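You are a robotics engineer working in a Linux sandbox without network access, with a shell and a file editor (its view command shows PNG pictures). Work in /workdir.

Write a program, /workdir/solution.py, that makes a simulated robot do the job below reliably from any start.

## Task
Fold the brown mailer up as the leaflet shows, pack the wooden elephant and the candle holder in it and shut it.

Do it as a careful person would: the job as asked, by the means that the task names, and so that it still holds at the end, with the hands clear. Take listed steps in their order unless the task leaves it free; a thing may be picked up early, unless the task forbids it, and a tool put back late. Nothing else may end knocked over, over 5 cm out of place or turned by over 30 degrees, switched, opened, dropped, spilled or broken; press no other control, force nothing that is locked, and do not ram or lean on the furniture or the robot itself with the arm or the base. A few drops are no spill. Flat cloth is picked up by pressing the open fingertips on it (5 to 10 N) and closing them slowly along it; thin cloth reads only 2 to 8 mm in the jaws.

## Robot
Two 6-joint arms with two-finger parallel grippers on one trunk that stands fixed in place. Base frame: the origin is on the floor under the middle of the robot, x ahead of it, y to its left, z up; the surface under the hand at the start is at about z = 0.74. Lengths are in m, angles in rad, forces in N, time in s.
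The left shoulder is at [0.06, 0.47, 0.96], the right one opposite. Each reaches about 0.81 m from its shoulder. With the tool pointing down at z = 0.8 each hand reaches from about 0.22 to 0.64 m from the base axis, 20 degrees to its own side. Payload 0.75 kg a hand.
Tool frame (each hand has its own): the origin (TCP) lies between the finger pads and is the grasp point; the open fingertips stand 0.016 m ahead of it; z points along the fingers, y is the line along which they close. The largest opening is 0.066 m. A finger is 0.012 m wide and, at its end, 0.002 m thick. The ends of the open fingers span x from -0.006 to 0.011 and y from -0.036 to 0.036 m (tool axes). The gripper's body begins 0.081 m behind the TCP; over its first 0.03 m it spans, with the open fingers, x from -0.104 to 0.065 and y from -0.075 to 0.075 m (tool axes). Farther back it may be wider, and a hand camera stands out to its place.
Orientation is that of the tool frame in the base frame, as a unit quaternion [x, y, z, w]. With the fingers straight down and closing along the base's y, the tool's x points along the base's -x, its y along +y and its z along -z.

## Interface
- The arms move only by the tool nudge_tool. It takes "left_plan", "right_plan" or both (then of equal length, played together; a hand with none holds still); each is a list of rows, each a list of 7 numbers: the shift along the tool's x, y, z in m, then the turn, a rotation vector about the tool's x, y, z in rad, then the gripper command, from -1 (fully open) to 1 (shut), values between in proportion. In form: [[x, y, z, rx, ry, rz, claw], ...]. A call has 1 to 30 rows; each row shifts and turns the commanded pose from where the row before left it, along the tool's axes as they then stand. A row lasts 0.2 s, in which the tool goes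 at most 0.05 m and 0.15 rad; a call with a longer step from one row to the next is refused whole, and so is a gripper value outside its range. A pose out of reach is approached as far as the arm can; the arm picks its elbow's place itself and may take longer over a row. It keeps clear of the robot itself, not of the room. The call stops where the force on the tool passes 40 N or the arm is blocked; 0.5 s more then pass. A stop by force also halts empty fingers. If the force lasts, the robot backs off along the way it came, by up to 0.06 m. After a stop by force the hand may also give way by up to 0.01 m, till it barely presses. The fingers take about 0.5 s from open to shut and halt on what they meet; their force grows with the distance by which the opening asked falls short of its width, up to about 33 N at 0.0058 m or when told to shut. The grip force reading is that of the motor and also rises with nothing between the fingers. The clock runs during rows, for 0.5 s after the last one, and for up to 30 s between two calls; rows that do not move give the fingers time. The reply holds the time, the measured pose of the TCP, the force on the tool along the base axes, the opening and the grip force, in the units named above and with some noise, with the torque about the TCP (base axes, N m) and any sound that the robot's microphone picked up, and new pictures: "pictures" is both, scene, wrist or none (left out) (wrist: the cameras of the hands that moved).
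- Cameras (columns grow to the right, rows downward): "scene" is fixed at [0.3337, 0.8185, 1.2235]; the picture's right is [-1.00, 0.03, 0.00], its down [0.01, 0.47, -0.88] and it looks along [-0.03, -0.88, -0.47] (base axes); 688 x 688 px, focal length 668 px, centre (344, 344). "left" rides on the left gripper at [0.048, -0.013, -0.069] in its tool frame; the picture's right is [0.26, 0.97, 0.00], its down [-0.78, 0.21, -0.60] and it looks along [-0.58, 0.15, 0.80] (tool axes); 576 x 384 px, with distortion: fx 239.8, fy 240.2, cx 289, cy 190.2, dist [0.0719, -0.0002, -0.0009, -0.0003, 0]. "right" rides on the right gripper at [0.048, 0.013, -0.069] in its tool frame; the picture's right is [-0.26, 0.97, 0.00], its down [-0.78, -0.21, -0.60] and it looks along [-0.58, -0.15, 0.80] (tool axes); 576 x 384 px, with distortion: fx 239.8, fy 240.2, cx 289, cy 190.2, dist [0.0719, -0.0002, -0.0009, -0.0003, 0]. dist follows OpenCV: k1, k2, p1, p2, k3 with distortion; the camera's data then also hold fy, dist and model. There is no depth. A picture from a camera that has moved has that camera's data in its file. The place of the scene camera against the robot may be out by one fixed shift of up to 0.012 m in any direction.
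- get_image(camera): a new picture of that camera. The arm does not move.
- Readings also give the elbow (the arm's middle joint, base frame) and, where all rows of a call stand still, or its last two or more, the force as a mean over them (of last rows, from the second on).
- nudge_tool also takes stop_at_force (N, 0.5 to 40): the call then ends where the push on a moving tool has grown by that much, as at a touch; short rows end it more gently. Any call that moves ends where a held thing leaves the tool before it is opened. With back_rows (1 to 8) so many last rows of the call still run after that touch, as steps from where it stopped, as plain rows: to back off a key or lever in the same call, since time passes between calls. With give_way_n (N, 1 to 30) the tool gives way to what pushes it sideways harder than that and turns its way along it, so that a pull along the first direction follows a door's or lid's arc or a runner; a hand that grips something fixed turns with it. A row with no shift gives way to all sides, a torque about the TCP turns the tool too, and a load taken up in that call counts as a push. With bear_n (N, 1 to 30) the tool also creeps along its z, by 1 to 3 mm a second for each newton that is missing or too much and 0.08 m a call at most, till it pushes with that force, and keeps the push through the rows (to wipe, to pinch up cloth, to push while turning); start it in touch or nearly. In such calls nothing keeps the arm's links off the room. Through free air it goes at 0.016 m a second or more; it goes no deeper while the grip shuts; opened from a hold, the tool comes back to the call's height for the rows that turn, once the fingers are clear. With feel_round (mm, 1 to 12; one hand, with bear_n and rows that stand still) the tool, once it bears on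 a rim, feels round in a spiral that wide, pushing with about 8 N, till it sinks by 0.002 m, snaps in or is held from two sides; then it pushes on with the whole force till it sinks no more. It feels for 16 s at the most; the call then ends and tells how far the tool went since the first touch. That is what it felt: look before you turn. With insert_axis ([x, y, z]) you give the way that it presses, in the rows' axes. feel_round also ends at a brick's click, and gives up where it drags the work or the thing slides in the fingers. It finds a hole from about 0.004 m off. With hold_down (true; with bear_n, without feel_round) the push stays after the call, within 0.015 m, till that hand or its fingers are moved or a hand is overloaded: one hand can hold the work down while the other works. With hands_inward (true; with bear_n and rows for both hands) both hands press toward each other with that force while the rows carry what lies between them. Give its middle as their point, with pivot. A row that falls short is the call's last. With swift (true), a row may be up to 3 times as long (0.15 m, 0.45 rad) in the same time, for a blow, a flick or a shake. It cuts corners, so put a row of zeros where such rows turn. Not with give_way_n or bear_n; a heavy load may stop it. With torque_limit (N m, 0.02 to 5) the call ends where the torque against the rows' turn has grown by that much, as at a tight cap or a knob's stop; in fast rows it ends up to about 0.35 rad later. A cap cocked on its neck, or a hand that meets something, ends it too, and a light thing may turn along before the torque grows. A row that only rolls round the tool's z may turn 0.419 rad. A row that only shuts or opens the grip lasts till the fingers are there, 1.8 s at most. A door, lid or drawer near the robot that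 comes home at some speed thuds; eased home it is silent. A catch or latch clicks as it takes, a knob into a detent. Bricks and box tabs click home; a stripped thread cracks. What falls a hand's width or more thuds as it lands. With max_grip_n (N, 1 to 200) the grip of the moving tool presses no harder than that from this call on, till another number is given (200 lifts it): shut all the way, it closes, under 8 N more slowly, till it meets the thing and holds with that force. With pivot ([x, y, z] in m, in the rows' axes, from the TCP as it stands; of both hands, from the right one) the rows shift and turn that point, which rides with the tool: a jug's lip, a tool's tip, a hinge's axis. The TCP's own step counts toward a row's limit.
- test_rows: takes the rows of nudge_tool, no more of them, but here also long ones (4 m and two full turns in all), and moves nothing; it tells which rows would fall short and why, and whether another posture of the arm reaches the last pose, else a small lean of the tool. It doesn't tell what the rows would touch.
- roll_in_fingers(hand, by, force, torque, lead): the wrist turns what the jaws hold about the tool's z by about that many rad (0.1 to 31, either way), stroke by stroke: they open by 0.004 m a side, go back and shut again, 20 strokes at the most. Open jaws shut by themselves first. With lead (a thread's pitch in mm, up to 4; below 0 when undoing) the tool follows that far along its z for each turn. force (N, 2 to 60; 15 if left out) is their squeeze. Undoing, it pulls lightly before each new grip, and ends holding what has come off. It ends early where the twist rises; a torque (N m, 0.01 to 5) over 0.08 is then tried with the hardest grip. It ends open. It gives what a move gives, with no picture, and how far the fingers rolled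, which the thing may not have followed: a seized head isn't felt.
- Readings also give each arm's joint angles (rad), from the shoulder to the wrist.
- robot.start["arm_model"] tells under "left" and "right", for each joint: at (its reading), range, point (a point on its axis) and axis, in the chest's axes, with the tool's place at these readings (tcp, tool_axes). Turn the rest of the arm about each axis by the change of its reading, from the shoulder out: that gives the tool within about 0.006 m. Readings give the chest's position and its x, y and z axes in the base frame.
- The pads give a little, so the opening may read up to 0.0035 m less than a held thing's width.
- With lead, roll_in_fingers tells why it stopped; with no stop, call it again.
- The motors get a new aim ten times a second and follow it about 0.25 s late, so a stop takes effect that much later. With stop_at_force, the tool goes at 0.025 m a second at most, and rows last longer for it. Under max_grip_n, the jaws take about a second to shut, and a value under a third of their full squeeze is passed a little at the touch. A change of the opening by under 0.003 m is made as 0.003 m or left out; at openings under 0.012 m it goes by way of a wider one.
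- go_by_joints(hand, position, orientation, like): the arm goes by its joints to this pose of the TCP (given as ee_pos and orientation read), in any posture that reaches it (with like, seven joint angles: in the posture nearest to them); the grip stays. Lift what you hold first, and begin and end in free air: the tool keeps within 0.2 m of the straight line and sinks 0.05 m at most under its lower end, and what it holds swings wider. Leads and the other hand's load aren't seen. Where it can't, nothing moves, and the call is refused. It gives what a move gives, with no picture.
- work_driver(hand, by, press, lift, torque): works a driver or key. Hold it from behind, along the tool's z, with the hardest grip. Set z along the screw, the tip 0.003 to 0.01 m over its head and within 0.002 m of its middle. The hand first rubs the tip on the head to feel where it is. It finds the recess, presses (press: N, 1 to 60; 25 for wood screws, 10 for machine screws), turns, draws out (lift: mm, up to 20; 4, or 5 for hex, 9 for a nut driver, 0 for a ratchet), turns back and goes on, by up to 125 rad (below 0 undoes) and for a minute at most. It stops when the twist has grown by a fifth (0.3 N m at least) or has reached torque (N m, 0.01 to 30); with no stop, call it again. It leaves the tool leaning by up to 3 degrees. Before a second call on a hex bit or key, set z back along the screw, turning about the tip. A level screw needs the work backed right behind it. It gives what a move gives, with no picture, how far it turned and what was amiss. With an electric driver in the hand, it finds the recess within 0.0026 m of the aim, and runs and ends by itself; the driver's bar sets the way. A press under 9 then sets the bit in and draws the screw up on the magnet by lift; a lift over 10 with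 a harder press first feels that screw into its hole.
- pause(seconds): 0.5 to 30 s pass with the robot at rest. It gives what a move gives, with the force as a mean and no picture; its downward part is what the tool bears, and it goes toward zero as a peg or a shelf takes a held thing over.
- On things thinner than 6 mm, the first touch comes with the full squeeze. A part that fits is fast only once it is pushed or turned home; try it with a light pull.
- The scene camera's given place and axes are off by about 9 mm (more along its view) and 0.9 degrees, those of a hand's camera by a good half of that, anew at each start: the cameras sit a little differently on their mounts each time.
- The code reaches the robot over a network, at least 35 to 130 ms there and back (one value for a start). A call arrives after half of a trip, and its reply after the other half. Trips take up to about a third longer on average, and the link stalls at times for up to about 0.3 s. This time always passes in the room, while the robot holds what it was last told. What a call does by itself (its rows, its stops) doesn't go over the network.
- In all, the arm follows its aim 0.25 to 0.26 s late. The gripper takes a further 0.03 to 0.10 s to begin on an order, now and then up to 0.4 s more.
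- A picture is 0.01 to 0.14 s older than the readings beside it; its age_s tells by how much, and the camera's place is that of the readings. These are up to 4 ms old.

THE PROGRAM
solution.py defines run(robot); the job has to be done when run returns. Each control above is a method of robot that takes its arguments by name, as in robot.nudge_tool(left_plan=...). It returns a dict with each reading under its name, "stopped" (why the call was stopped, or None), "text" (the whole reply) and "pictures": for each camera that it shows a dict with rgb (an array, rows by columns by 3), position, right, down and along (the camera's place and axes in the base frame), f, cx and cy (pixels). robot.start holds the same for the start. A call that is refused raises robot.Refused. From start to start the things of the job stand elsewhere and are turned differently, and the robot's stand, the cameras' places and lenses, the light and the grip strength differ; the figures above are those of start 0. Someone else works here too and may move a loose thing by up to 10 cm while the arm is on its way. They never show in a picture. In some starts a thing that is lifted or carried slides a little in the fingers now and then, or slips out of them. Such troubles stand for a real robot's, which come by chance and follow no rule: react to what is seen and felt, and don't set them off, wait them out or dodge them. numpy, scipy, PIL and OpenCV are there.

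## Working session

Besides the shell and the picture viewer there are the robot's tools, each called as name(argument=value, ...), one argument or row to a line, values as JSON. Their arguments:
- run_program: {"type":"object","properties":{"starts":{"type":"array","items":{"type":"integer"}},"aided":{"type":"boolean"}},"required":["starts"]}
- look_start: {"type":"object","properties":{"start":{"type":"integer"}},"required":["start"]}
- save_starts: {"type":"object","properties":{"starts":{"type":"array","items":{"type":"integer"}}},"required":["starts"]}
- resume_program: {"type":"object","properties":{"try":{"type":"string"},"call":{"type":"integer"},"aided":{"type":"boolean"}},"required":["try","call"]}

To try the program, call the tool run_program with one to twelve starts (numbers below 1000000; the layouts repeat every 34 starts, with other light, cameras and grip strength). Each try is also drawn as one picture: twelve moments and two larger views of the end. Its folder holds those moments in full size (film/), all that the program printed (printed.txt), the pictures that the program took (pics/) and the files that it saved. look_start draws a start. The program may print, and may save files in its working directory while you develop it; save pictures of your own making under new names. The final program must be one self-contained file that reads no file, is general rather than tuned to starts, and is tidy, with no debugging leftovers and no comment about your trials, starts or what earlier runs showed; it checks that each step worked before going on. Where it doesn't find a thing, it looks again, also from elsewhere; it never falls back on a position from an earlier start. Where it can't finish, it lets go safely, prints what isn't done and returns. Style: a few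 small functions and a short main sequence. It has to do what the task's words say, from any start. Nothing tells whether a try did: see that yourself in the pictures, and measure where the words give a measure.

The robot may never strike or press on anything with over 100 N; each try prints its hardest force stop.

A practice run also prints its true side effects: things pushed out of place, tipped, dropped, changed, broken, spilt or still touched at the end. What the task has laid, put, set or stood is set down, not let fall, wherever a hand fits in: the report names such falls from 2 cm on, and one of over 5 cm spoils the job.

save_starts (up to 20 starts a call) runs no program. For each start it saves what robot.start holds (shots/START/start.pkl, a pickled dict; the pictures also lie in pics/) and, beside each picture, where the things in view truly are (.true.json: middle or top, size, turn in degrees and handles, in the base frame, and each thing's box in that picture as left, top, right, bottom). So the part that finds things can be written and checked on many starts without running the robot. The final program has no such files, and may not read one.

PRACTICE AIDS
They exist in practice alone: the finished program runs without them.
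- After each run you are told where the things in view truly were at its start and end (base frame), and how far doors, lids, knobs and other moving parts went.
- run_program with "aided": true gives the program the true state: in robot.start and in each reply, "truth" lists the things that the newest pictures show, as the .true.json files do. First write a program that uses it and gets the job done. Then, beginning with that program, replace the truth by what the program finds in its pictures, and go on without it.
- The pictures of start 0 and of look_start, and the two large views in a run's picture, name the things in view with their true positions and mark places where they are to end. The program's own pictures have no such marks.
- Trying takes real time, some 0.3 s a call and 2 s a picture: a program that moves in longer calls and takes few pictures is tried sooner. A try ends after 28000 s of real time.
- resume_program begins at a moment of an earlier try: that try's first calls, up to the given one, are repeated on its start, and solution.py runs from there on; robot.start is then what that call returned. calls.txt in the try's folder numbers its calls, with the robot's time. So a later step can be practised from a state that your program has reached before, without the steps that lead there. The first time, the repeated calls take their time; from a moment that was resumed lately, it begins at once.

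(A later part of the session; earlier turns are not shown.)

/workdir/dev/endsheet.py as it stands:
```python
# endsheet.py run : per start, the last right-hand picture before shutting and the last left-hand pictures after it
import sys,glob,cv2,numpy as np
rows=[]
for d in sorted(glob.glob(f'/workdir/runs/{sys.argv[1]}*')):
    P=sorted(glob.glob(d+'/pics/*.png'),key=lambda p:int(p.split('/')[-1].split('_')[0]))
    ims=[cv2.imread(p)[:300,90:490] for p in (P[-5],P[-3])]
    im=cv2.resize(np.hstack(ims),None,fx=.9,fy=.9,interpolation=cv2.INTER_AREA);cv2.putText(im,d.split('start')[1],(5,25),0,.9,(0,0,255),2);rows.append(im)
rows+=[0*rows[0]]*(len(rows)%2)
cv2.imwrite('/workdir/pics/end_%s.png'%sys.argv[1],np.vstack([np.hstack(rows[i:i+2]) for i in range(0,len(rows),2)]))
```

```bash
cd /workdir && python dev/endsheet.py 126 && python -c "
import cv2
im=cv2.imread('pics/end_126.png');cv2.imwrite('pics/end_126s.png',cv2.resize(im,None,fx=.75,fy=.75,interpolation=cv2.INTER_AREA))"
```

```text
(no output)
```

View /workdir/pics/end_126s.png

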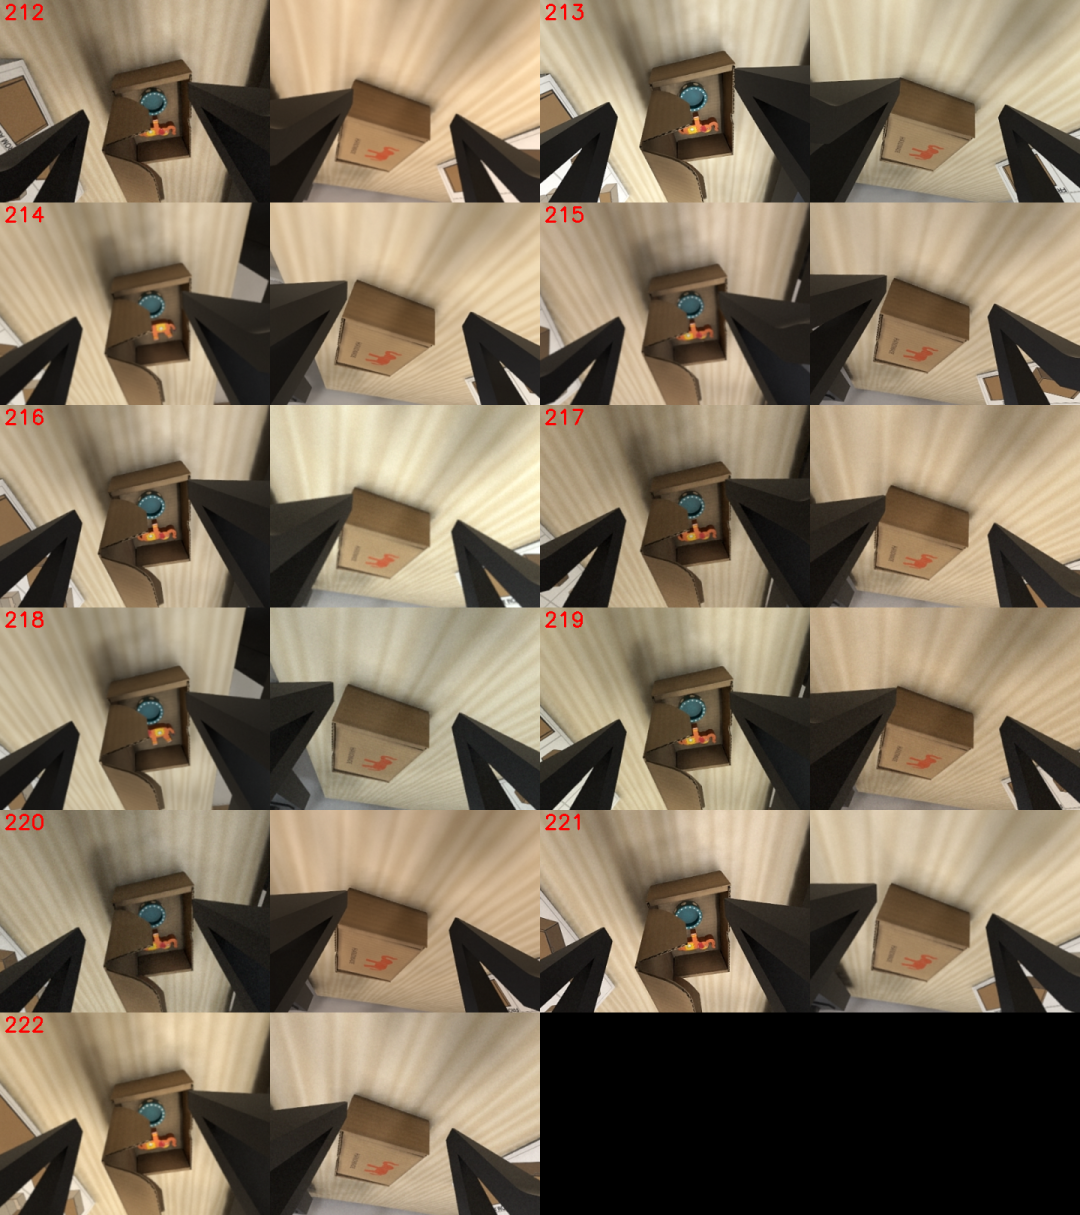

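run_program(
  starts=[223,224,225,226,227,228,229,230,231,232,233],
)

```text
start 223: the program ran to its end; ended at 1478 s after 897 calls; force stops 0; side effects: none; picture: runs/127_start223/film.png
truly, at the start (base frame, m): brown mailer middle [0.267, -0.023, 0.741], turned -125.0 degrees; wooden elephant middle [0.352, 0.285, 0.748], turned -19.0 degrees; brown mailer inside top [0.27, -0.025, 0.743], turned -125.0 degrees; candle holder middle [0.338, -0.356, 0.75], turned -96.0 degrees; brown mailer left outer wall middle [0.338, 0.079, 0.741], turned to -0.0 degrees (shut 90.0, open 0.0); brown mailer left wall top middle [0.357, 0.107, 0.741], turned to 0.0 degrees (shut 90.0, open 0.0); brown mailer left inner wall middle [0.376, 0.134, 0.741], turned to 0.0 degrees (shut 90.0, open 0.0); brown mailer left back ear middle [0.405, 0.023, 0.741], turned to 0.0 degrees (shut 90.0, open 0.0); brown mailer left front ear middle [0.261, 0.123, 0.741], turned to -0.0 degrees (shut 90.0, open 0.0); brown mailer right lid wing middle [0.354, -0.21, 0.741], turned to 0.0 degrees (shut 90.0, open 0.0); brown mailer back wall middle [0.341, -0.074, 0.741], turned to -0.0 degrees (shut 90.0, open 0.0); brown mailer front wall middle [0.194, 0.028, 0.741], turned to 0.0 degrees (shut 90.0, open 0.0); brown mailer lid middle [0.413, -0.124, 0.741], turned to -0.0 degrees (shut 90.0, open 0.0); brown mailer right back ear middle [0.273, -0.168, 0.741], turned to 0.0 degrees (shut 90.0, open 0.0); brown mailer left lid wing middle [0.473, -0.038, 0.741], turned to 0.0 degrees (shut 90.0, open 0.0); brown mailer tuck flap middle [0.482, -0.172, 0.741], turned to -0.0 degrees (shut 90.0, open 0.0)
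truly, at the end (base frame, m): brown mailer middle [0.354, -0.01, 0.741], turned -93.0 degrees; brown mailer right wall top middle [0.348, -0.1, 0.803], turned to 87.8 degrees (shut 90.0, open 0.0); brown mailer left wall top middle [0.359, 0.08, 0.803], turned to 88.1 degrees (shut 90.0, open 0.0); brown mailer right lid wing middle [0.35, -0.091, 0.778], turned to 93.0 degrees (shut 90.0, open 0.0); brown mailer right outer wall middle [0.348, -0.103, 0.772], turned to 89.5 degrees (shut 90.0, open 0.0); brown mailer right inner wall middle [0.349, -0.096, 0.773], turned to 91.6 degrees (shut 90.0, open 0.0); brown mailer left lid wing middle [0.359, 0.071, 0.778], turned to 92.2 degrees (shut 90.0, open 0.0); brown mailer left outer wall middle [0.36, 0.083, 0.772], turned to 89.5 degrees (shut 90.0, open 0.0); brown mailer left inner wall middle [0.359, 0.076, 0.773], turned to 91.2 degrees (shut 90.0, open 0.0); brown mailer lid middle [0.355, -0.01, 0.8], turned to 91.5 degrees (shut 90.0, open 0.0); brown mailer back wall middle [0.412, -0.013, 0.772], turned to 90.8 degrees (shut 90.0, open 0.0); brown mailer front wall middle [0.295, -0.006, 0.772], turned to 89.4 degrees (shut 90.0, open 0.0); brown mailer tuck flap middle [0.298, -0.007, 0.771], turned to 88.1 degrees (shut 90.0, open 0.0)
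truly, parts that move: brown mailer left outer wall turns from 90 (shut) to 0 (open) degrees: -0 at the start, -0 to 90.4 on the way, 89.5 at the end; brown mailer left wall top turns from 90 (shut) to 0 (open) degrees: 0 at the start, -0.1 to 99.2 on the way, 88.1 at the end; brown mailer left inner wall turns from 90 (shut) to 0 (open) degrees: 0 at the start, 0 to 106.7 on the way, 91.2 at the end; brown mailer left back ear turns from 90 (shut) to 0 (open) degrees: 0 at the start, -40.2 to 172 on the way, 89.5 at the end; brown mailer left front ear turns from 90 (shut) to 0 (open) degrees: -0 at the start, -0 to 149.5 on the way, 89.5 at the end; brown mailer right lid wing turns from 90 (shut) to 0 (open) degrees: 0 at the start, 0 to 158.6 on the way, 93 at the end; brown mailer back wall turns from 90 (shut) to 0 (open) degrees: -0 at the start, -0 to 151.7 on the way, 90.8 at the end; brown mailer front wall turns from 90 (shut) to 0 (open) degrees: 0 at the start, 0 to 90.3 on the way, 89.4 at the end
The mailer is folded, packed and shut.

start 224: the program ran to its end; ended at 1432 s after 820 calls; force stops 0; side effects: none; picture: runs/127_start224/film.png
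truly, at the start (base frame, m): brown mailer middle [0.318, -0.1, 0.741], turned -111.0 degrees; wooden elephant middle [0.352, 0.316, 0.748], turned 164.0 degrees; brown mailer inside top [0.321, -0.101, 0.743], turned -111.0 degrees; candle holder middle [0.377, -0.335, 0.75], turned -93.0 degrees; brown mailer right back ear middle [0.359, -0.24, 0.741], turned to 0.0 degrees (shut 90.0, open 0.0); brown mailer right outer wall middle [0.274, -0.216, 0.741], turned to -0.0 degrees (shut 90.0, open 0.0); brown mailer back wall middle [0.401, -0.132, 0.741], turned to -0.0 degrees (shut 90.0, open 0.0); brown mailer right wall top middle [0.262, -0.248, 0.741], turned to 0.0 degrees (shut 90.0, open 0.0); brown mailer right lid wing middle [0.448, -0.261, 0.741], turned to 0.0 degrees (shut 90.0, open 0.0); brown mailer right inner wall middle [0.25, -0.279, 0.741], turned to 0.0 degrees (shut 90.0, open 0.0); brown mailer left wall top middle [0.373, 0.048, 0.741], turned to 0.0 degrees (shut 90.0, open 0.0); brown mailer left inner wall middle [0.385, 0.079, 0.741], turned to 0.0 degrees (shut 90.0, open 0.0); brown mailer left outer wall middle [0.361, 0.016, 0.741], turned to -0.0 degrees (shut 90.0, open 0.0); brown mailer lid middle [0.484, -0.162, 0.741], turned to -0.0 degrees (shut 90.0, open 0.0); brown mailer left front ear middle [0.276, 0.04, 0.741], turned to -0.0 degrees (shut 90.0, open 0.0); brown mailer right front ear middle [0.194, -0.177, 0.741], turned to -0.0 degrees (shut 90.0, open 0.0)
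truly, at the end (base frame, m): brown mailer middle [0.35, -0.01, 0.741], turned -93.0 degrees; brown mailer right wall top middle [0.345, -0.1, 0.803], turned to 87.6 degrees (shut 90.0, open 0.0); brown mailer left wall top middle [0.355, 0.08, 0.803], turned to 87.8 degrees (shut 90.0, open 0.0); brown mailer right inner wall middle [0.345, -0.096, 0.773], turned to 91.7 degrees (shut 90.0, open 0.0); brown mailer left lid wing middle [0.355, 0.07, 0.778], turned to 94.5 degrees (shut 90.0, open 0.0); brown mailer left outer wall middle [0.355, 0.083, 0.772], turned to 89.5 degrees (shut 90.0, open 0.0); brown mailer lid middle [0.35, -0.01, 0.8], turned to 91.5 degrees (shut 90.0, open 0.0); brown mailer left inner wall middle [0.354, 0.076, 0.773], turned to 91.6 degrees (shut 90.0, open 0.0); brown mailer back wall middle [0.408, -0.013, 0.772], turned to 90.8 degrees (shut 90.0, open 0.0); brown mailer tuck flap middle [0.294, -0.007, 0.771], turned to 88.1 degrees (shut 90.0, open 0.0); brown mailer front wall middle [0.29, -0.007, 0.772], turned to 89.3 degrees (shut 90.0, open 0.0)
truly, parts that move: brown mailer right back ear turns from 90 (shut) to 0 (open) degrees: 0 at the start, -47.7 to 172 on the way, 89.5 at the end; brown mailer right outer wall turns from 90 (shut) to 0 (open) degrees: -0 at the start, -0 to 90.5 on the way, 89.5 at the end; brown mailer back wall turns from 90 (shut) to 0 (open) degrees: -0 at the start, -0 to 153.9 on the way, 90.8 at the end; brown mailer right wall top turns from 90 (shut) to 0 (open) degrees: 0 at the start, -0.3 to 99 on the way, 87.6 at the end; brown mailer right lid wing turns from 90 (shut) to 0 (open) degrees: 0 at the start, 0 to 162 on the way, 95.1 at the end; brown mailer right inner wall turns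 from 90 (shut) to 0 (open) degrees: 0 at the start, 0 to 110.6 on the way, 91.7 at the end; brown mailer left wall top turns from 90 (shut) to 0 (open) degrees: 0 at the start, -0.1 to 99.1 on the way, 87.8 at the end; brown mailer left inner wall turns from 90 (shut) to 0 (open) degrees: 0 at the start, 0 to 108.4 on the way, 91.6 at the end
set the candle holder aside: the candle holder is not in the fingers
The mailer is folded, packed and shut.

start 225: the program ran to its end; ended at 1338 s after 797 calls; force stops 0; side effects: none; picture: runs/127_start225/film.png
truly, at the start (base frame, m): brown mailer middle [0.339, -0.06, 0.741], turned -67.0 degrees; wooden elephant middle [0.398, 0.263, 0.748], turned -174.0 degrees; brown mailer inside top [0.343, -0.059, 0.743], turned -67.0 degrees; candle holder middle [0.431, -0.339, 0.75], turned -94.0 degrees; brown mailer left back ear middle [0.375, 0.081, 0.741], turned to 0.0 degrees (shut 90.0, open 0.0); brown mailer left lid wing middle [0.463, 0.106, 0.741], turned to 0.0 degrees (shut 90.0, open 0.0); brown mailer left wall top middle [0.278, 0.085, 0.741], turned to 0.0 degrees (shut 90.0, open 0.0); brown mailer left outer wall middle [0.291, 0.054, 0.741], turned to -0.0 degrees (shut 90.0, open 0.0); brown mailer left inner wall middle [0.265, 0.115, 0.741], turned to 0.0 degrees (shut 90.0, open 0.0); brown mailer back wall middle [0.422, -0.025, 0.741], turned to -0.0 degrees (shut 90.0, open 0.0); brown mailer lid middle [0.503, 0.009, 0.741], turned to -0.0 degrees (shut 90.0, open 0.0); brown mailer tuck flap middle [0.58, 0.042, 0.741], turned to -0.0 degrees (shut 90.0, open 0.0); brown mailer left front ear middle [0.213, 0.012, 0.741], turned to -0.0 degrees (shut 90.0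, open 0.0); brown mailer right wall top middle [0.401, -0.206, 0.741], turned to 0.0 degrees (shut 90.0, open 0.0); brown mailer right front ear middle [0.304, -0.202, 0.741], turned to -0.0 degrees (shut 90.0, open 0.0); brown mailer right inner wall middle [0.414, -0.236, 0.741], turned to 0.0 degrees (shut 90.0, open 0.0)
truly, at the end (base frame, m): brown mailer middle [0.351, -0.002, 0.741], turned -92.0 degrees; brown mailer right wall top middle [0.347, -0.092, 0.803], turned to 87.5 degrees (shut 90.0, open 0.0); brown mailer left wall top middle [0.355, 0.088, 0.803], turned to 87.2 degrees (shut 90.0, open 0.0); brown mailer right outer wall middle [0.347, -0.096, 0.772], turned to 89.6 degrees (shut 90.0, open 0.0); brown mailer right inner wall middle [0.348, -0.088, 0.773], turned to 91.8 degrees (shut 90.0, open 0.0); brown mailer left lid wing middle [0.355, 0.078, 0.778], turned to 93.8 degrees (shut 90.0, open 0.0); brown mailer left outer wall middle [0.355, 0.091, 0.772], turned to 89.6 degrees (shut 90.0, open 0.0); brown mailer left inner wall middle [0.355, 0.084, 0.773], turned to 92.1 degrees (shut 90.0, open 0.0); brown mailer lid middle [0.352, -0.002, 0.8], turned to 91.4 degrees (shut 90.0, open 0.0); brown mailer back wall middle [0.41, -0.005, 0.772], turned to 90.9 degrees (shut 90.0, open 0.0); brown mailer front wall middle [0.292, 0.0, 0.772], turned to 89.4 degrees (shut 90.0, open 0.0)
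truly, parts that move: brown mailer left back ear turns from 90 (shut) to 0 (open) degrees: 0 at the start, -46.7 to 167.1 on the way, 89.5 at the end; brown mailer left lid wing turns from 90 (shut) to 0 (open) degrees: 0 at the start, -19.4 to 160.1 on the way, 93.8 at the end; brown mailer left wall top turns from 90 (shut) to 0 (open) degrees: 0 at the start, -0.2 to 92.6 on the way, 87.2 at the end; brown mailer left outer wall turns from 90 (shut) to 0 (open) degrees: -0 at the start, -0 to 90.5 on the way, 89.6 at the end; brown mailer left inner wall turns from 90 (shut) to 0 (open) degrees: 0 at the start, -0.2 to 108.7 on the way, 92.1 at the end; brown mailer back wall turns from 90 (shut) to 0 (open) degrees: -0 at the start, -0 to 153.6 on the way, 90.9 at the end; brown mailer lid turns from 90 (shut) to 0 (open) degrees: -0 at the start, -0.5 to 91.5 on the way, 91.4 at the end; brown mailer tuck flap turns from 90 (shut) to 0 (open) degrees: -0 at the start, -0 to 125.9 on the way, 88.1 at the end
The mailer is folded, packed and shut.

start 226: the program ran to its end; ended at 1329 s after 782 calls; force stops 0; side effects: none; picture: runs/127_start226/film.png
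truly, at the start (base frame, m): brown mailer middle [0.294, 0.028, 0.741], turned -85.0 degrees; wooden elephant middle [0.352, 0.386, 0.748], turned 142.0 degrees; brown mailer inside top [0.298, 0.028, 0.743], turned -85.0 degrees; candle holder middle [0.401, -0.245, 0.75], turned -121.0 degrees; brown mailer right wall top middle [0.308, -0.129, 0.741], turned to 0.0 degrees (shut 90.0, open 0.0); brown mailer right outer wall middle [0.305, -0.096, 0.741], turned to -0.0 degrees (shut 90.0, open 0.0); brown mailer right inner wall middle [0.311, -0.163, 0.741], turned to 0.0 degrees (shut 90.0, open 0.0); brown mailer right back ear middle [0.392, -0.08, 0.741], turned to 0.0 degrees (shut 90.0, open 0.0); brown mailer right front ear middle [0.216, -0.095, 0.741], turned to -0.0 degrees (shut 90.0, open 0.0); brown mailer right lid wing middle [0.481, -0.061, 0.741], turned to 0.0 degrees (shut 90.0, open 0.0); brown mailer back wall middle [0.384, 0.035, 0.741], turned to -0.0 degrees (shut 90.0, open 0.0); brown mailer front wall middle [0.206, 0.02, 0.741], turned to 0.0 degrees (shut 90.0, open 0.0); brown mailer lid middle [0.471, 0.043, 0.741], turned to -0.0 degrees (shut 90.0, open 0.0); brown mailer left inner wall middle [0.278, 0.218, 0.741], turned to 0.0 degrees (shut 90.0, open 0.0); brown mailer left wall top middle [0.281, 0.185, 0.741], turned to 0.0 degrees (shut 90.0, open 0.0); brown mailer left back ear middle [0.373, 0.151, 0.741], turned to 0.0 degrees (shut 90.0, open 0.0)
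truly, at the end (base frame, m): brown mailer middle [0.357, -0.009, 0.741], turned -92.0 degrees; brown mailer right wall top middle [0.354, -0.099, 0.803], turned to 87.5 degrees (shut 90.0, open 0.0); brown mailer left wall top middle [0.36, 0.081, 0.803], turned to 86.9 degrees (shut 90.0, open 0.0); brown mailer right inner wall middle [0.354, -0.095, 0.773], turned to 91.8 degrees (shut 90.0, open 0.0); brown mailer left lid wing middle [0.36, 0.071, 0.778], turned to 93.6 degrees (shut 90.0, open 0.0); brown mailer left outer wall middle [0.36, 0.084, 0.772], turned to 89.6 degrees (shut 90.0, open 0.0); brown mailer left inner wall middle [0.36, 0.077, 0.773], turned to 92.5 degrees (shut 90.0, open 0.0); brown mailer lid middle [0.357, -0.009, 0.8], turned to 91.5 degrees (shut 90.0, open 0.0); brown mailer back wall middle [0.415, -0.011, 0.772], turned to 90.8 degrees (shut 90.0, open 0.0); brown mailer front wall middle [0.297, -0.007, 0.772], turned to 89.3 degrees (shut 90.0, open 0.0); brown mailer tuck flap middle [0.3, -0.007, 0.771], turned to 88.1 degrees (shut 90.0, open 0.0)
truly, parts that move: brown mailer right wall top turns from 90 (shut) to 0 (open) degrees: 0 at the start, -0.3 to 99.2 on the way, 87.5 at the end; brown mailer right outer wall turns from 90 (shut) to 0 (open) degrees: -0 at the start, -0 to 90.4 on the way, 89.6 at the end; brown mailer right inner wall turns from 90 (shut) to 0 (open) degrees: 0 at the start, 0 to 110.3 on the way, 91.8 at the end; brown mailer right back ear turns from 90 (shut) to 0 (open) degrees: 0 at the start, -44.3 to 172 on the way, 89.5 at the end; brown mailer right front ear turns from 90 (shut) to 0 (open) degrees: -0 at the start, -0 to 152 on the way, 89.5 at the end; brown mailer right lid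 wing turns from 90 (shut) to 0 (open) degrees: 0 at the start, 0 to 161.3 on the way, 94.6 at the end; brown mailer back wall turns from 90 (shut) to 0 (open) degrees: -0 at the start, -0 to 152.9 on the way, 90.8 at the end; brown mailer front wall turns from 90 (shut) to 0 (open) degrees: 0 at the start, 0 to 91.9 on the way, 89.3 at the end
The mailer is folded, packed and shut.

start 227: the program ran to its end; ended at 1481 s after 860 calls; force stops 1, the hardest at 40 N; side effects: none; picture: runs/127_start227/film.png
truly, at the start (base frame, m): brown mailer middle [0.252, 0.005, 0.741], turned -78.0 degrees; wooden elephant middle [0.315, 0.352, 0.748], turned 28.0 degrees; brown mailer inside top [0.256, 0.006, 0.743], turned -78.0 degrees; candle holder middle [0.31, -0.289, 0.75], turned -109.0 degrees; brown mailer right inner wall middle [0.293, -0.181, 0.741], turned to 0.0 degrees (shut 90.0, open 0.0); brown mailer right back ear middle [0.363, -0.089, 0.741], turned to 0.0 degrees (shut 90.0, open 0.0); brown mailer right wall top middle [0.286, -0.149, 0.741], turned to 0.0 degrees (shut 90.0, open 0.0); brown mailer right outer wall middle [0.279, -0.116, 0.741], turned to -0.0 degrees (shut 90.0, open 0.0); brown mailer right lid wing middle [0.449, -0.059, 0.741], turned to 0.0 degrees (shut 90.0, open 0.0); brown mailer left lid wing middle [0.404, 0.146, 0.741], turned to 0.0 degrees (shut 90.0, open 0.0); brown mailer left back ear middle [0.314, 0.138, 0.741], turned to 0.0 degrees (shut 90.0, open 0.0); brown mailer right front ear middle [0.191, -0.127, 0.741], turned to -0.0 degrees (shut 90.0, open 0.0); brown mailer back wall middle [0.34, 0.024, 0.741], turned to -0.0 degrees (shut 90.0, open 0.0); brown mailer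 lid middle [0.426, 0.043, 0.741], turned to -0.0 degrees (shut 90.0, open 0.0); brown mailer left wall top middle [0.218, 0.16, 0.741], turned to 0.0 degrees (shut 90.0, open 0.0); brown mailer left inner wall middle [0.211, 0.192, 0.741], turned to 0.0 degrees (shut 90.0, open 0.0)
truly, at the end (base frame, m): brown mailer middle [0.353, -0.013, 0.741], turned -92.0 degrees; brown mailer right wall top middle [0.349, -0.103, 0.803], turned to 88.9 degrees (shut 90.0, open 0.0); brown mailer left wall top middle [0.356, 0.078, 0.803], turned to 87.4 degrees (shut 90.0, open 0.0); brown mailer right inner wall middle [0.35, -0.099, 0.773], turned to 90.5 degrees (shut 90.0, open 0.0); brown mailer left lid wing middle [0.357, 0.068, 0.778], turned to 93.7 degrees (shut 90.0, open 0.0); brown mailer left outer wall middle [0.357, 0.081, 0.772], turned to 89.6 degrees (shut 90.0, open 0.0); brown mailer left inner wall middle [0.356, 0.074, 0.773], turned to 91.9 degrees (shut 90.0, open 0.0); brown mailer lid middle [0.354, -0.013, 0.8], turned to 91.4 degrees (shut 90.0, open 0.0); brown mailer back wall middle [0.411, -0.015, 0.772], turned to 90.9 degrees (shut 90.0, open 0.0); brown mailer front wall middle [0.294, -0.01, 0.772], turned to 89.3 degrees (shut 90.0, open 0.0); mailer leaflet middle [0.686, 0.081, 0.873], turned -96.0 degrees
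truly, parts that move: brown mailer right inner wall turns from 90 (shut) to 0 (open) degrees: 0 at the start, 0 to 109.9 on the way, 90.5 at the end; brown mailer right back ear turns from 90 (shut) to 0 (open) degrees: 0 at the start, -47 to 172 on the way, 89.5 at the end; brown mailer right wall top turns from 90 (shut) to 0 (open) degrees: 0 at the start, -0.3 to 99.1 on the way, 88.9 at the end; brown mailer right outer wall turns from 90 (shut) to 0 (open) degrees: -0 at the start, -0 to 90.4 on the way, 89.5 at the end; brown mailer right lid wing turns from 90 (shut) to 0 (open) degrees: 0 at the start, 0 to 156.9 on the way, 91.9 at the end; brown mailer left lid wing turns from 90 (shut) to 0 (open) degrees: 0 at the start, -20.3 to 158.9 on the way, 93.7 at the end; brown mailer left back ear turns from 90 (shut) to 0 (open) degrees: 0 at the start, -47 to 165.7 on the way, 89.5 at the end; brown mailer right front ear turns from 90 (shut) to 0 (open) degrees: -0 at the start, -0 to 154.1 on the way, 89.5 at the end
latch the left inner wall: stopped in row 2 (left hand): the force on the tool passed its limit at 40 N (the readings are from after the stop); the commanded pose is now the measured one
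pack the candle holder: the candle holder is not in the fingers
The mailer is folded, packed and shut.

start 228: the program ran to its end; ended at 1313 s after 783 calls; force stops 0; side effects: none; picture: runs/127_start228/film.png
truly, at the start (base frame, m): brown mailer middle [0.272, -0.015, 0.741], turned -118.0 degrees; wooden elephant middle [0.354, 0.262, 0.748], turned -31.0 degrees; brown mailer inside top [0.276, -0.016, 0.743], turned -118.0 degrees; candle holder middle [0.3, -0.293, 0.75], turned -110.0 degrees; brown mailer right lid wing middle [0.382, -0.19, 0.741], turned to 0.0 degrees (shut 90.0, open 0.0); brown mailer right back ear middle [0.297, -0.158, 0.741], turned to 0.0 degrees (shut 90.0, open 0.0); brown mailer left wall top middle [0.345, 0.125, 0.741], turned to 0.0 degrees (shut 90.0, open 0.0); brown mailer left outer wall middle [0.33, 0.095, 0.741], turned to -0.0 degrees (shut 90.0, open 0.0); brown mailer lid middle [0.43, -0.097, 0.741], turned to -0.0 degrees (shut 90.0, open 0.0); brown mailer left inner wall middle [0.361, 0.155, 0.741], turned to 0.0 degrees (shut 90.0, open 0.0); brown mailer left front ear middle [0.248, 0.129, 0.741], turned to -0.0 degrees (shut 90.0, open 0.0); brown mailer left back ear middle [0.404, 0.048, 0.741], turned to 0.0 degrees (shut 90.0, open 0.0); brown mailer back wall middle [0.352, -0.056, 0.741], turned to -0.0 degrees (shut 90.0, open 0.0); brown mailer tuck flap middle [0.504, -0.136, 0.741], turned to -0.0 degrees (shut 90.0, open 0.0); brown mailer right outer wall middle [0.215, -0.125, 0.741], turned to -0.0 degrees (shut 90.0, open 0.0); brown mailer right wall top middle [0.199, -0.155, 0.741], turned to 0.0 degrees (shut 90.0, open 0.0)
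truly, at the end (base frame, m): brown mailer middle [0.362, -0.008, 0.741], turned -94.0 degrees; brown mailer right wall top middle [0.356, -0.098, 0.803], turned to 88.6 degrees (shut 90.0, open 0.0); brown mailer left wall top middle [0.368, 0.082, 0.803], turned to 87.6 degrees (shut 90.0, open 0.0); brown mailer right inner wall middle [0.356, -0.094, 0.773], turned to 90.7 degrees (shut 90.0, open 0.0); brown mailer left lid wing middle [0.368, 0.073, 0.778], turned to 91.7 degrees (shut 90.0, open 0.0); brown mailer left outer wall middle [0.368, 0.085, 0.772], turned to 89.6 degrees (shut 90.0, open 0.0); brown mailer lid middle [0.363, -0.008, 0.8], turned to 91.5 degrees (shut 90.0, open 0.0); brown mailer left inner wall middle [0.368, 0.078, 0.773], turned to 91.7 degrees (shut 90.0, open 0.0); brown mailer back wall middle [0.42, -0.012, 0.772], turned to 90.8 degrees (shut 90.0, open 0.0); brown mailer front wall middle [0.303, -0.004, 0.772], turned to 89.4 degrees (shut 90.0, open 0.0); brown mailer tuck flap middle [0.306, -0.004, 0.771], turned to 88.1 degrees (shut 90.0, open 0.0)
truly, parts that move: brown mailer right lid wing turns from 90 (shut) to 0 (open) degrees: 0 at the start, -0.5 to 158.1 on the way, 92.7 at the end; brown mailer right back ear turns from 90 (shut) to 0 (open) degrees: 0 at the start, -51.8 to 172 on the way, 89.5 at the end; brown mailer left wall top turns from 90 (shut) to 0 (open) degrees: 0 at the start, -0.1 to 99.2 on the way, 87.6 at the end; brown mailer left outer wall turns from 90 (shut) to 0 (open) degrees: -0 at the start, -0 to 90.4 on the way, 89.6 at the end; brown mailer lid turns from 90 (shut) to 0 (open) degrees: -0 at the start, -0.4 to 91.5 on the way, 91.5 at the end; brown mailer left inner wall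 turns from 90 (shut) to 0 (open) degrees: 0 at the start, 0 to 109 on the way, 91.7 at the end; brown mailer left front ear turns from 90 (shut) to 0 (open) degrees: -0 at the start, -0 to 151.2 on the way, 89.5 at the end; brown mailer left back ear turns from 90 (shut) to 0 (open) degrees: 0 at the start, -51.8 to 166.3 on the way, 89.5 at the end
The mailer is folded, packed and shut.

start 229: the program ran to its end; ended at 1449 s after 867 calls; force stops 0; side effects: none; picture: runs/127_start229/film.png
truly, at the start (base frame, m): brown mailer middle [0.366, 0.056, 0.741], turned -55.0 degrees; wooden elephant middle [0.399, 0.365, 0.748], turned -127.0 degrees; brown mailer inside top [0.369, 0.058, 0.743], turned -55.0 degrees; candle holder middle [0.383, -0.206, 0.75], turned -73.0 degrees; brown mailer left lid wing middle [0.453, 0.243, 0.741], turned to 0.0 degrees (shut 90.0, open 0.0); brown mailer right front ear middle [0.359, -0.09, 0.741], turned to -0.0 degrees (shut 90.0, open 0.0); brown mailer left back ear middle [0.373, 0.202, 0.741], turned to 0.0 degrees (shut 90.0, open 0.0); brown mailer right outer wall middle [0.436, -0.046, 0.741], turned to -0.0 degrees (shut 90.0, open 0.0); brown mailer front wall middle [0.292, 0.005, 0.741], turned to 0.0 degrees (shut 90.0, open 0.0); brown mailer right wall top middle [0.456, -0.074, 0.741], turned to 0.0 degrees (shut 90.0, open 0.0); brown mailer right inner wall middle [0.475, -0.101, 0.741], turned to 0.0 degrees (shut 90.0, open 0.0); brown mailer lid middle [0.512, 0.157, 0.741], turned to -0.0 degrees (shut 90.0, open 0.0); brown mailer tuck flap middle [0.581, 0.205, 0.741], turned to -0.0 degrees (shut 90.0, open 0.0); brown mailer left wall top middle [0.276,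 0.186, 0.741], turned to 0.0 degrees (shut 90.0, open 0.0); brown mailer left inner wall middle [0.257, 0.213, 0.741], turned to 0.0 degrees (shut 90.0, open 0.0); brown mailer back wall middle [0.44, 0.107, 0.741], turned to -0.0 degrees (shut 90.0, open 0.0)
truly, at the end (base frame, m): brown mailer middle [0.353, -0.008, 0.741], turned -93.0 degrees; brown mailer right wall top middle [0.348, -0.098, 0.803], turned to 87.8 degrees (shut 90.0, open 0.0); brown mailer left wall top middle [0.358, 0.082, 0.803], turned to 87.5 degrees (shut 90.0, open 0.0); brown mailer right inner wall middle [0.348, -0.094, 0.773], turned to 91.5 degrees (shut 90.0, open 0.0); brown mailer left lid wing middle [0.359, 0.074, 0.778], turned to 91.1 degrees (shut 90.0, open 0.0); brown mailer left outer wall middle [0.359, 0.086, 0.772], turned to 89.6 degrees (shut 90.0, open 0.0); brown mailer lid middle [0.354, -0.008, 0.8], turned to 91.5 degrees (shut 90.0, open 0.0); brown mailer left inner wall middle [0.358, 0.079, 0.773], turned to 91.8 degrees (shut 90.0, open 0.0); brown mailer back wall middle [0.412, -0.011, 0.772], turned to 90.8 degrees (shut 90.0, open 0.0); brown mailer tuck flap middle [0.297, -0.004, 0.771], turned to 88.1 degrees (shut 90.0, open 0.0); brown mailer front wall middle [0.294, -0.004, 0.772], turned to 89.4 degrees (shut 90.0, open 0.0)
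truly, parts that move: brown mailer left lid wing turns from 90 (shut) to 0 (open) degrees: 0 at the start, -20.2 to 155.2 on the way, 91.1 at the end; brown mailer right front ear turns from 90 (shut) to 0 (open) degrees: -0 at the start, -0 to 152.7 on the way, 89.5 at the end; brown mailer left back ear turns from 90 (shut) to 0 (open) degrees: 0 at the start, -42.1 to 169.2 on the way, 89.5 at the end; brown mailer right outer wall turns from 90 (shut) to 0 (open) degrees: -0 at the start, -0 to 90.5 on the way, 89.5 at the end; brown mailer front wall turns from 90 (shut) to 0 (open) degrees: 0 at the start, 0 to 95 on the way, 89.4 at the end; brown mailer right wall top turns from 90 (shut) to 0 (open) degrees: 0 at the start, -0.3 to 99 on the way, 87.8 at the end; brown mailer right inner wall turns from 90 (shut) to 0 (open) degrees: 0 at the start, 0 to 110 on the way, 91.5 at the end; brown mailer lid turns from 90 (shut) to 0 (open) degrees: -0 at the start, -0.4 to 91.5 on the way, 91.5 at the end
set the candle holder aside: something is in the way
The mailer is folded, packed and shut.

start 230: the program ran to its end; ended at 1294 s after 767 calls; force stops 0; side effects: none; picture: runs/127_start230/film.png
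truly, at the start (base frame, m): brown mailer middle [0.315, 0.005, 0.741], turned -109.0 degrees; wooden elephant middle [0.349, 0.396, 0.748], turned -98.0 degrees; brown mailer inside top [0.319, 0.004, 0.743], turned -109.0 degrees; candle holder middle [0.384, -0.21, 0.75], turned -93.0 degrees; brown mailer left inner wall middle [0.376, 0.186, 0.741], turned to 0.0 degrees (shut 90.0, open 0.0); brown mailer left wall top middle [0.366, 0.155, 0.741], turned to 0.0 degrees (shut 90.0, open 0.0); brown mailer left outer wall middle [0.355, 0.123, 0.741], turned to -0.0 degrees (shut 90.0, open 0.0); brown mailer right back ear middle [0.362, -0.133, 0.741], turned to 0.0 degrees (shut 90.0, open 0.0); brown mailer right outer wall middle [0.275, -0.112, 0.741], turned to -0.0 degrees (shut 90.0, open 0.0); brown mailer right wall top middle [0.265, -0.144, 0.741], turned to 0.0 degrees (shut 90.0, open 0.0); brown mailer left back ear middle [0.436, 0.087, 0.741], turned to 0.0 degrees (shut 90.0, open 0.0); brown mailer left front ear middle [0.269, 0.143, 0.741], turned to -0.0 degrees (shut 90.0, open 0.0); brown mailer right inner wall middle [0.254, -0.176, 0.741], turned to 0.0 degrees (shut 90.0, open 0.0); brown mailer back wall middle [0.4, -0.024, 0.741], turned to -0.0 degrees (shut 90.0, open 0.0); brown mailer right lid wing middle [0.451, -0.151, 0.741], turned to 0.0 degrees (shut 90.0, open 0.0); brown mailer right front ear middle [0.194, -0.077, 0.741], turned to -0.0 degrees (shut 90.0, open 0.0)
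truly, at the end (base frame, m): brown mailer middle [0.354, -0.013, 0.741], turned -95.0 degrees; brown mailer right wall top middle [0.346, -0.103, 0.803], turned to 87.8 degrees (shut 90.0, open 0.0); brown mailer left wall top middle [0.362, 0.077, 0.803], turned to 87.8 degrees (shut 90.0, open 0.0); brown mailer right inner wall middle [0.346, -0.099, 0.773], turned to 91.5 degrees (shut 90.0, open 0.0); brown mailer left lid wing middle [0.361, 0.067, 0.778], turned to 93.9 degrees (shut 90.0, open 0.0); brown mailer left outer wall middle [0.362, 0.08, 0.772], turned to 89.5 degrees (shut 90.0, open 0.0); brown mailer lid middle [0.354, -0.013, 0.8], turned to 91.5 degrees (shut 90.0, open 0.0); brown mailer left inner wall middle [0.361, 0.073, 0.773], turned to 91.5 degrees (shut 90.0, open 0.0); brown mailer back wall middle [0.412, -0.018, 0.772], turned to 90.8 degrees (shut 90.0, open 0.0); brown mailer tuck flap middle [0.298, -0.008, 0.771], turned to 88.1 degrees (shut 90.0, open 0.0); brown mailer front wall middle [0.295, -0.008, 0.772], turned to 89.4 degrees (shut 90.0, open 0.0)
truly, parts that move: brown mailer left inner wall turns from 90 (shut) to 0 (open) degrees: 0 at the start, 0 to 110.6 on the way, 91.5 at the end; brown mailer left wall top turns from 90 (shut) to 0 (open) degrees: 0 at the start, -0.1 to 98.9 on the way, 87.8 at the end; brown mailer left outer wall turns from 90 (shut) to 0 (open) degrees: -0 at the start, -0 to 90.4 on the way, 89.5 at the end; brown mailer right back ear turns from 90 (shut) to 0 (open) degrees: 0 at the start, -58.7 to 171 on the way, 89.5 at the end; brown mailer right outer wall turns from 90 (shut) to 0 (open) degrees: -0 at the start, -0 to 90.4 on the way, 89.5 at the end; brown mailer right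 wall top turns from 90 (shut) to 0 (open) degrees: 0 at the start, -0.3 to 99.1 on the way, 87.8 at the end; brown mailer left back ear turns from 90 (shut) to 0 (open) degrees: 0 at the start, -56 to 166.6 on the way, 89.5 at the end; brown mailer left front ear turns from 90 (shut) to 0 (open) degrees: -0 at the start, -0 to 151.8 on the way, 89.5 at the end
The mailer is folded, packed and shut.

start 231: the program ran to its end; ended at 1442 s after 811 calls; force stops 0; side effects: none; picture: runs/127_start231/film.png
truly, at the start (base frame, m): brown mailer middle [0.302, 0.107, 0.741], turned -63.0 degrees; wooden elephant middle [0.341, 0.414, 0.748], turned 55.0 degrees; brown mailer inside top [0.305, 0.109, 0.743], turned -63.0 degrees; candle holder middle [0.293, -0.225, 0.75], turned -61.0 degrees; brown mailer right wall top middle [0.373, -0.033, 0.741], turned to 0.0 degrees (shut 90.0, open 0.0); brown mailer right inner wall middle [0.388, -0.063, 0.741], turned to 0.0 degrees (shut 90.0, open 0.0); brown mailer right outer wall middle [0.358, -0.003, 0.741], turned to -0.0 degrees (shut 90.0, open 0.0); brown mailer right front ear middle [0.275, -0.036, 0.741], turned to -0.0 degrees (shut 90.0, open 0.0); brown mailer left back ear middle [0.328, 0.251, 0.741], turned to 0.0 degrees (shut 90.0, open 0.0); brown mailer left lid wing middle [0.414, 0.281, 0.741], turned to 0.0 degrees (shut 90.0, open 0.0); brown mailer right back ear middle [0.433, 0.044, 0.741], turned to 0.0 degrees (shut 90.0, open 0.0); brown mailer left wall top middle [0.23, 0.248, 0.741], turned to 0.0 degrees (shut 90.0, open 0.0); brown mailer left inner wall middle [0.215, 0.278, 0.741], turned to 0.0 degrees (shut 90.0, open 0.0); brown mailer left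 outer wall middle [0.246, 0.218, 0.741], turned to -0.0 degrees (shut 90.0, open 0.0); brown mailer front wall middle [0.222, 0.067, 0.741], turned to 0.0 degrees (shut 90.0, open 0.0); brown mailer lid middle [0.46, 0.188, 0.741], turned to -0.0 degrees (shut 90.0, open 0.0)
truly, at the end (base frame, m): brown mailer middle [0.355, -0.011, 0.741], turned -93.0 degrees; brown mailer right wall top middle [0.349, -0.101, 0.803], turned to 87.3 degrees (shut 90.0, open 0.0); brown mailer left wall top middle [0.36, 0.079, 0.803], turned to 87.2 degrees (shut 90.0, open 0.0); brown mailer right inner wall middle [0.35, -0.097, 0.773], turned to 92.0 degrees (shut 90.0, open 0.0); brown mailer left lid wing middle [0.36, 0.071, 0.778], turned to 91.1 degrees (shut 90.0, open 0.0); brown mailer left outer wall middle [0.36, 0.083, 0.772], turned to 89.6 degrees (shut 90.0, open 0.0); brown mailer left inner wall middle [0.36, 0.076, 0.773], turned to 92.1 degrees (shut 90.0, open 0.0); brown mailer lid middle [0.355, -0.011, 0.8], turned to 91.5 degrees (shut 90.0, open 0.0); brown mailer back wall middle [0.413, -0.014, 0.772], turned to 90.8 degrees (shut 90.0, open 0.0); brown mailer front wall middle [0.295, -0.007, 0.772], turned to 89.4 degrees (shut 90.0, open 0.0); brown mailer tuck flap middle [0.299, -0.007, 0.771], turned to 88.1 degrees (shut 90.0, open 0.0); mailer leaflet middle [0.708, 0.123, 0.873], turned -108.0 degrees
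truly, parts that move: brown mailer right wall top turns from 90 (shut) to 0 (open) degrees: 0 at the start, -0.4 to 99.1 on the way, 87.3 at the end; brown mailer right inner wall turns from 90 (shut) to 0 (open) degrees: 0 at the start, 0 to 110.3 on the way, 92 at the end; brown mailer right outer wall turns from 90 (shut) to 0 (open) degrees: -0 at the start, -0 to 90.5 on the way, 89.6 at the end; brown mailer right front ear turns from 90 (shut) to 0 (open) degrees: -0 at the start, -0 to 153.9 on the way, 89.5 at the end; brown mailer left back ear turns from 90 (shut) to 0 (open) degrees: 0 at the start, -40.6 to 172 on the way, 89.5 at the end; brown mailer left lid wing turns from 90 (shut) to 0 (open) degrees: 0 at the start, -21.4 to 161.2 on the way, 91.1 at the end; brown mailer right back ear turns from 90 (shut) to 0 (open) degrees: 0 at the start, -40.6 to 172 on the way, 89.5 at the end; brown mailer left wall top turns from 90 (shut) to 0 (open) degrees: 0 at the start, -0.1 to 99 on the way, 87.2 at the end
pack the candle holder: the candle holder is not in the fingers
The mailer is folded, packed and shut.

start 232: the program ran to its end; ended at 1386 s after 807 calls; force stops 1, the hardest at 40 N; side effects: none; picture: runs/127_start232/film.png
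truly, at the start (base frame, m): brown mailer middle [0.322, 0.067, 0.741], turned -72.0 degrees; wooden elephant middle [0.344, 0.346, 0.748], turned -146.0 degrees; brown mailer inside top [0.326, 0.068, 0.743], turned -72.0 degrees; candle holder middle [0.373, -0.289, 0.75], turned -112.0 degrees; brown mailer right inner wall middle [0.382, -0.115, 0.741], turned to 0.0 degrees (shut 90.0, open 0.0); brown mailer right wall top middle [0.371, -0.083, 0.741], turned to 0.0 degrees (shut 90.0, open 0.0); brown mailer right outer wall middle [0.361, -0.051, 0.741], turned to -0.0 degrees (shut 90.0, open 0.0); brown mailer right front ear middle [0.274, -0.071, 0.741], turned to -0.0 degrees (shut 90.0, open 0.0); brown mailer right back ear middle [0.442, -0.016, 0.741], turned to 0.0 degrees (shut 90.0, open 0.0); brown mailer front wall middle [0.237, 0.039, 0.741], turned to 0.0 degrees (shut 90.0, open 0.0); brown mailer left back ear middle [0.37, 0.205, 0.741], turned to 0.0 degrees (shut 90.0, open 0.0); brown mailer left wall top middle [0.273, 0.217, 0.741], turned to 0.0 degrees (shut 90.0, open 0.0); brown mailer left inner wall middle [0.263, 0.248, 0.741], turned to 0.0 degrees (shut 90.0, open 0.0); brown mailer back wall middle [0.407, 0.095, 0.741], turned to -0.0 degrees (shut 90.0, open 0.0); brown mailer left outer wall middle [0.284, 0.185, 0.741], turned to -0.0 degrees (shut 90.0, open 0.0); brown mailer right lid wing middle [0.524, 0.023, 0.741], turned to 0.0 degrees (shut 90.0, open 0.0)
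truly, at the end (base frame, m): brown mailer middle [0.363, -0.011, 0.741], turned -92.0 degrees; brown mailer right wall top middle [0.36, -0.101, 0.803], turned to 88.3 degrees (shut 90.0, open 0.0); brown mailer left wall top middle [0.366, 0.079, 0.803], turned to 86.3 degrees (shut 90.0, open 0.0); brown mailer right outer wall middle [0.36, -0.105, 0.772], turned to 89.5 degrees (shut 90.0, open 0.0); brown mailer right inner wall middle [0.36, -0.098, 0.773], turned to 91.0 degrees (shut 90.0, open 0.0); brown mailer left lid wing middle [0.366, 0.069, 0.778], turned to 94.4 degrees (shut 90.0, open 0.0); brown mailer left outer wall middle [0.366, 0.082, 0.772], turned to 89.6 degrees (shut 90.0, open 0.0); brown mailer left inner wall middle [0.366, 0.075, 0.773], turned to 93.0 degrees (shut 90.0, open 0.0); brown mailer lid middle [0.364, -0.011, 0.8], turned to 91.5 degrees (shut 90.0, open 0.0); brown mailer back wall middle [0.421, -0.013, 0.772], turned to 90.8 degrees (shut 90.0, open 0.0); brown mailer front wall middle [0.304, -0.009, 0.772], turned to 89.4 degrees (shut 90.0, open 0.0); brown mailer tuck flap middle [0.307, -0.009, 0.771], turned to 88.1 degrees (shut 90.0, open 0.0)
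truly, parts that move: brown mailer right inner wall turns from 90 (shut) to 0 (open) degrees: 0 at the start, 0 to 110.1 on the way, 91 at the end; brown mailer right wall top turns from 90 (shut) to 0 (open) degrees: 0 at the start, -0.3 to 98.9 on the way, 88.3 at the end; brown mailer right outer wall turns from 90 (shut) to 0 (open) degrees: -0 at the start, -0 to 90.5 on the way, 89.5 at the end; brown mailer right front ear turns from 90 (shut) to 0 (open) degrees: -0 at the start, -0 to 151.5 on the way, 89.5 at the end; brown mailer right back ear turns from 90 (shut) to 0 (open) degrees: 0 at the start, -50.2 to 172 on the way, 89.5 at the end; brown mailer front wall turns from 90 (shut) to 0 (open) degrees: 0 at the start, 0 to 95.3 on the way, 89.4 at the end; brown mailer left back ear turns from 90 (shut) to 0 (open) degrees: 0 at the start, -50.2 to 163.1 on the way, 89.5 at the end; brown mailer left wall top turns from 90 (shut) to 0 (open) degrees: 0 at the start, -0.1 to 93.7 on the way, 86.3 at the end
pack the wooden elephant: stopped in row 8 (left hand): the force on the tool passed its limit at 40 N (the readings are from after the stop); the commanded pose is now the measured one
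The mailer is folded, packed and shut.

start 233: the program ran to its end; ended at 1407 s after 809 calls; force stops 0; side effects: none; picture: runs/127_start233/film.png
truly, at the start (base frame, m): brown mailer middle [0.323, -0.083, 0.741], turned -52.0 degrees; wooden elephant middle [0.359, 0.281, 0.748], turned -96.0 degrees; brown mailer inside top [0.327, -0.08, 0.743], turned -52.0 degrees; candle holder middle [0.365, -0.317, 0.75], turned -106.0 degrees; brown mailer left back ear middle [0.322, 0.063, 0.741], turned to 0.0 degrees (shut 90.0, open 0.0); brown mailer left lid wing middle [0.4, 0.11, 0.741], turned to 0.0 degrees (shut 90.0, open 0.0); brown mailer back wall middle [0.394, -0.027, 0.741], turned to -0.0 degrees (shut 90.0, open 0.0); brown mailer left outer wall middle [0.247, 0.015, 0.741], turned to -0.0 degrees (shut 90.0, open 0.0); brown mailer left wall top middle [0.226, 0.042, 0.741], turned to 0.0 degrees (shut 90.0, open 0.0); brown mailer lid middle [0.463, 0.026, 0.741], turned to -0.0 degrees (shut 90.0, open 0.0); brown mailer left inner wall middle [0.206, 0.068, 0.741], turned to 0.0 degrees (shut 90.0, open 0.0); brown mailer tuck flap middle [0.53, 0.078, 0.741], turned to -0.0 degrees (shut 90.0, open 0.0); brown mailer right front ear middle [0.325, -0.228, 0.741], turned to -0.0 degrees (shut 90.0, open 0.0); brown mailer right outer wall middle [0.4, -0.18, 0.741], turned to -0.0 degrees (shut 90.0, open 0.0); brown mailer left front ear middle [0.182, -0.045, 0.741], turned to -0.0 degrees (shut 90.0, open 0.0); brown mailer right wall top middle [0.42, -0.207, 0.741], turned to 0.0 degrees (shut 90.0, open 0.0)
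truly, at the end (base frame, m): brown mailer middle [0.353, -0.007, 0.741], turned -94.0 degrees; brown mailer right wall top middle [0.346, -0.097, 0.803], turned to 87.2 degrees (shut 90.0, open 0.0); brown mailer left wall top middle [0.36, 0.083, 0.803], turned to 88.0 degrees (shut 90.0, open 0.0); brown mailer right lid wing middle [0.348, -0.088, 0.778], turned to 94.4 degrees (shut 90.0, open 0.0); brown mailer right outer wall middle [0.346, -0.101, 0.772], turned to 89.6 degrees (shut 90.0, open 0.0); brown mailer right inner wall middle [0.347, -0.094, 0.773], turned to 92.1 degrees (shut 90.0, open 0.0); brown mailer lid middle [0.354, -0.007, 0.8], turned to 91.5 degrees (shut 90.0, open 0.0); brown mailer left lid wing middle [0.36, 0.073, 0.778], turned to 92.1 degrees (shut 90.0, open 0.0); brown mailer left outer wall middle [0.36, 0.086, 0.772], turned to 89.5 degrees (shut 90.0, open 0.0); brown mailer left inner wall middle [0.36, 0.079, 0.773], turned to 91.3 degrees (shut 90.0, open 0.0); brown mailer back wall middle [0.412, -0.012, 0.772], turned to 90.9 degrees (shut 90.0, open 0.0); brown mailer tuck flap middle [0.297, -0.003, 0.771], turned to 88.1 degrees (shut 90.0, open 0.0); brown mailer front wall middle [0.294, -0.003, 0.772], turned to 89.3 degrees (shut 90.0, open 0.0)
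truly, parts that move: brown mailer left back ear turns from 90 (shut) to 0 (open) degrees: 0 at the start, -53.7 to 166.6 on the way, 89.5 at the end; brown mailer left lid wing turns from 90 (shut) to 0 (open) degrees: 0 at the start, -21.5 to 156.8 on the way, 92.1 at the end; brown mailer back wall turns from 90 (shut) to 0 (open) degrees: -0 at the start, -0 to 155.6 on the way, 90.9 at the end; brown mailer left outer wall turns from 90 (shut) to 0 (open) degrees: -0 at the start, -0 to 90.4 on the way, 89.5 at the end; brown mailer left wall top turns from 90 (shut) to 0 (open) degrees: 0 at the start, -0.1 to 99 on the way, 88 at the end; brown mailer lid turns from 90 (shut) to 0 (open) degrees: -0 at the start, -1.2 to 91.5 on the way, 91.5 at the end; brown mailer left inner wall turns from 90 (shut) to 0 (open) degrees: 0 at the start, 0 to 108 on the way, 91.3 at the end; brown mailer tuck flap turns from 90 (shut) to 0 (open) degrees: -0 at the start, -0 to 120.7 on the way, 88.1 at the end
set the candle holder aside: the candle holder is not in the fingers
The mailer is folded, packed and shut.
```

```bash
cd /workdir && cmp solution.py final_125.py && echo same && python dev/endsheet.py 127 && python -c "
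import cv2
im=cv2.imread('pics/end_127.png');cv2.imwrite('pics/end_127s.png',cv2.resize(im,None,fx=.75,fy=.75,interpolation=cv2.INTER_AREA))"; for s in 227 232; do echo == $s; grep -n -i "passed its limit" runs/127_start$s/calls.txt | cut -c1-220; done; head -c 600 runs/127_start232/calls.txt; grep -H -v "folded, packed" runs/12[567]*/printed.txt | cut -c1-150
```

```text
same
== 227
== 232
1 1.2 s go_by_joints
2 2.8 s go_by_joints
3 4.7 s go_by_joints
4 6.3 s go_by_joints
5 7.4 s pause
6 7.5 s get_image
7 8.9 s go_by_joints
8 10.0 s pause
9 10.2 s get_image
10 11.7 s go_by_joints
11 12.8 s pause
12 12.9 s get_image
13 14.3 s go_by_joints
14 15.4 s pause
15 15.6 s get_image
16 16.8 s go_by_joints
17 17.9 s pause
18 18.0 s get_image
19 20.0 s go_by_joints
20 21.1 s pause
21 21.2 s get_image
22 23.2 s go_by_joints
23 24.3 s pause
24 24.4 s get_image
25 26.3 s go_by_joints
26 27.4 s pause
27 27.5 s get_image
28 29.8 s go_by_joints
29 30.9 s pause
30 31.0 s get_image
31 33.0 s go_by_runs/125_start202/printed.txt:pack the wooden elephant: the wooden elephant is not in the fingers
runs/125_start211/printed.txt:pack the wooden elephant: the wooden elephant has slipped out
runs/126_start216/printed.txt:set the candle holder aside: the candle holder is not in the fingers
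runs/126_start218/printed.txt:set the wooden elephant aside: the wooden elephant is not in the fingers
runs/127_start224/printed.txt:set the candle holder aside: the candle holder is not in the fingers
runs/127_start227/printed.txt:latch the left inner wall: stopped in row 2 (left hand): the force on the tool passed its limit at 40 N (the readings ar
runs/127_start227/printed.txt:pack the candle holder: the candle holder is not in the fingers
runs/127_start229/printed.txt:set the candle holder aside: something is in the way
runs/127_start231/printed.txt:pack the candle holder: the candle holder is not in the fingers
runs/127_start232/printed.txt:pack the wooden elephant: stopped in row 8 (left hand): the force on the tool passed its limit at 40 N (the readings are
runs/127_start233/printed.txt:set the candle holder aside: the candle holder is not in the fingers
```

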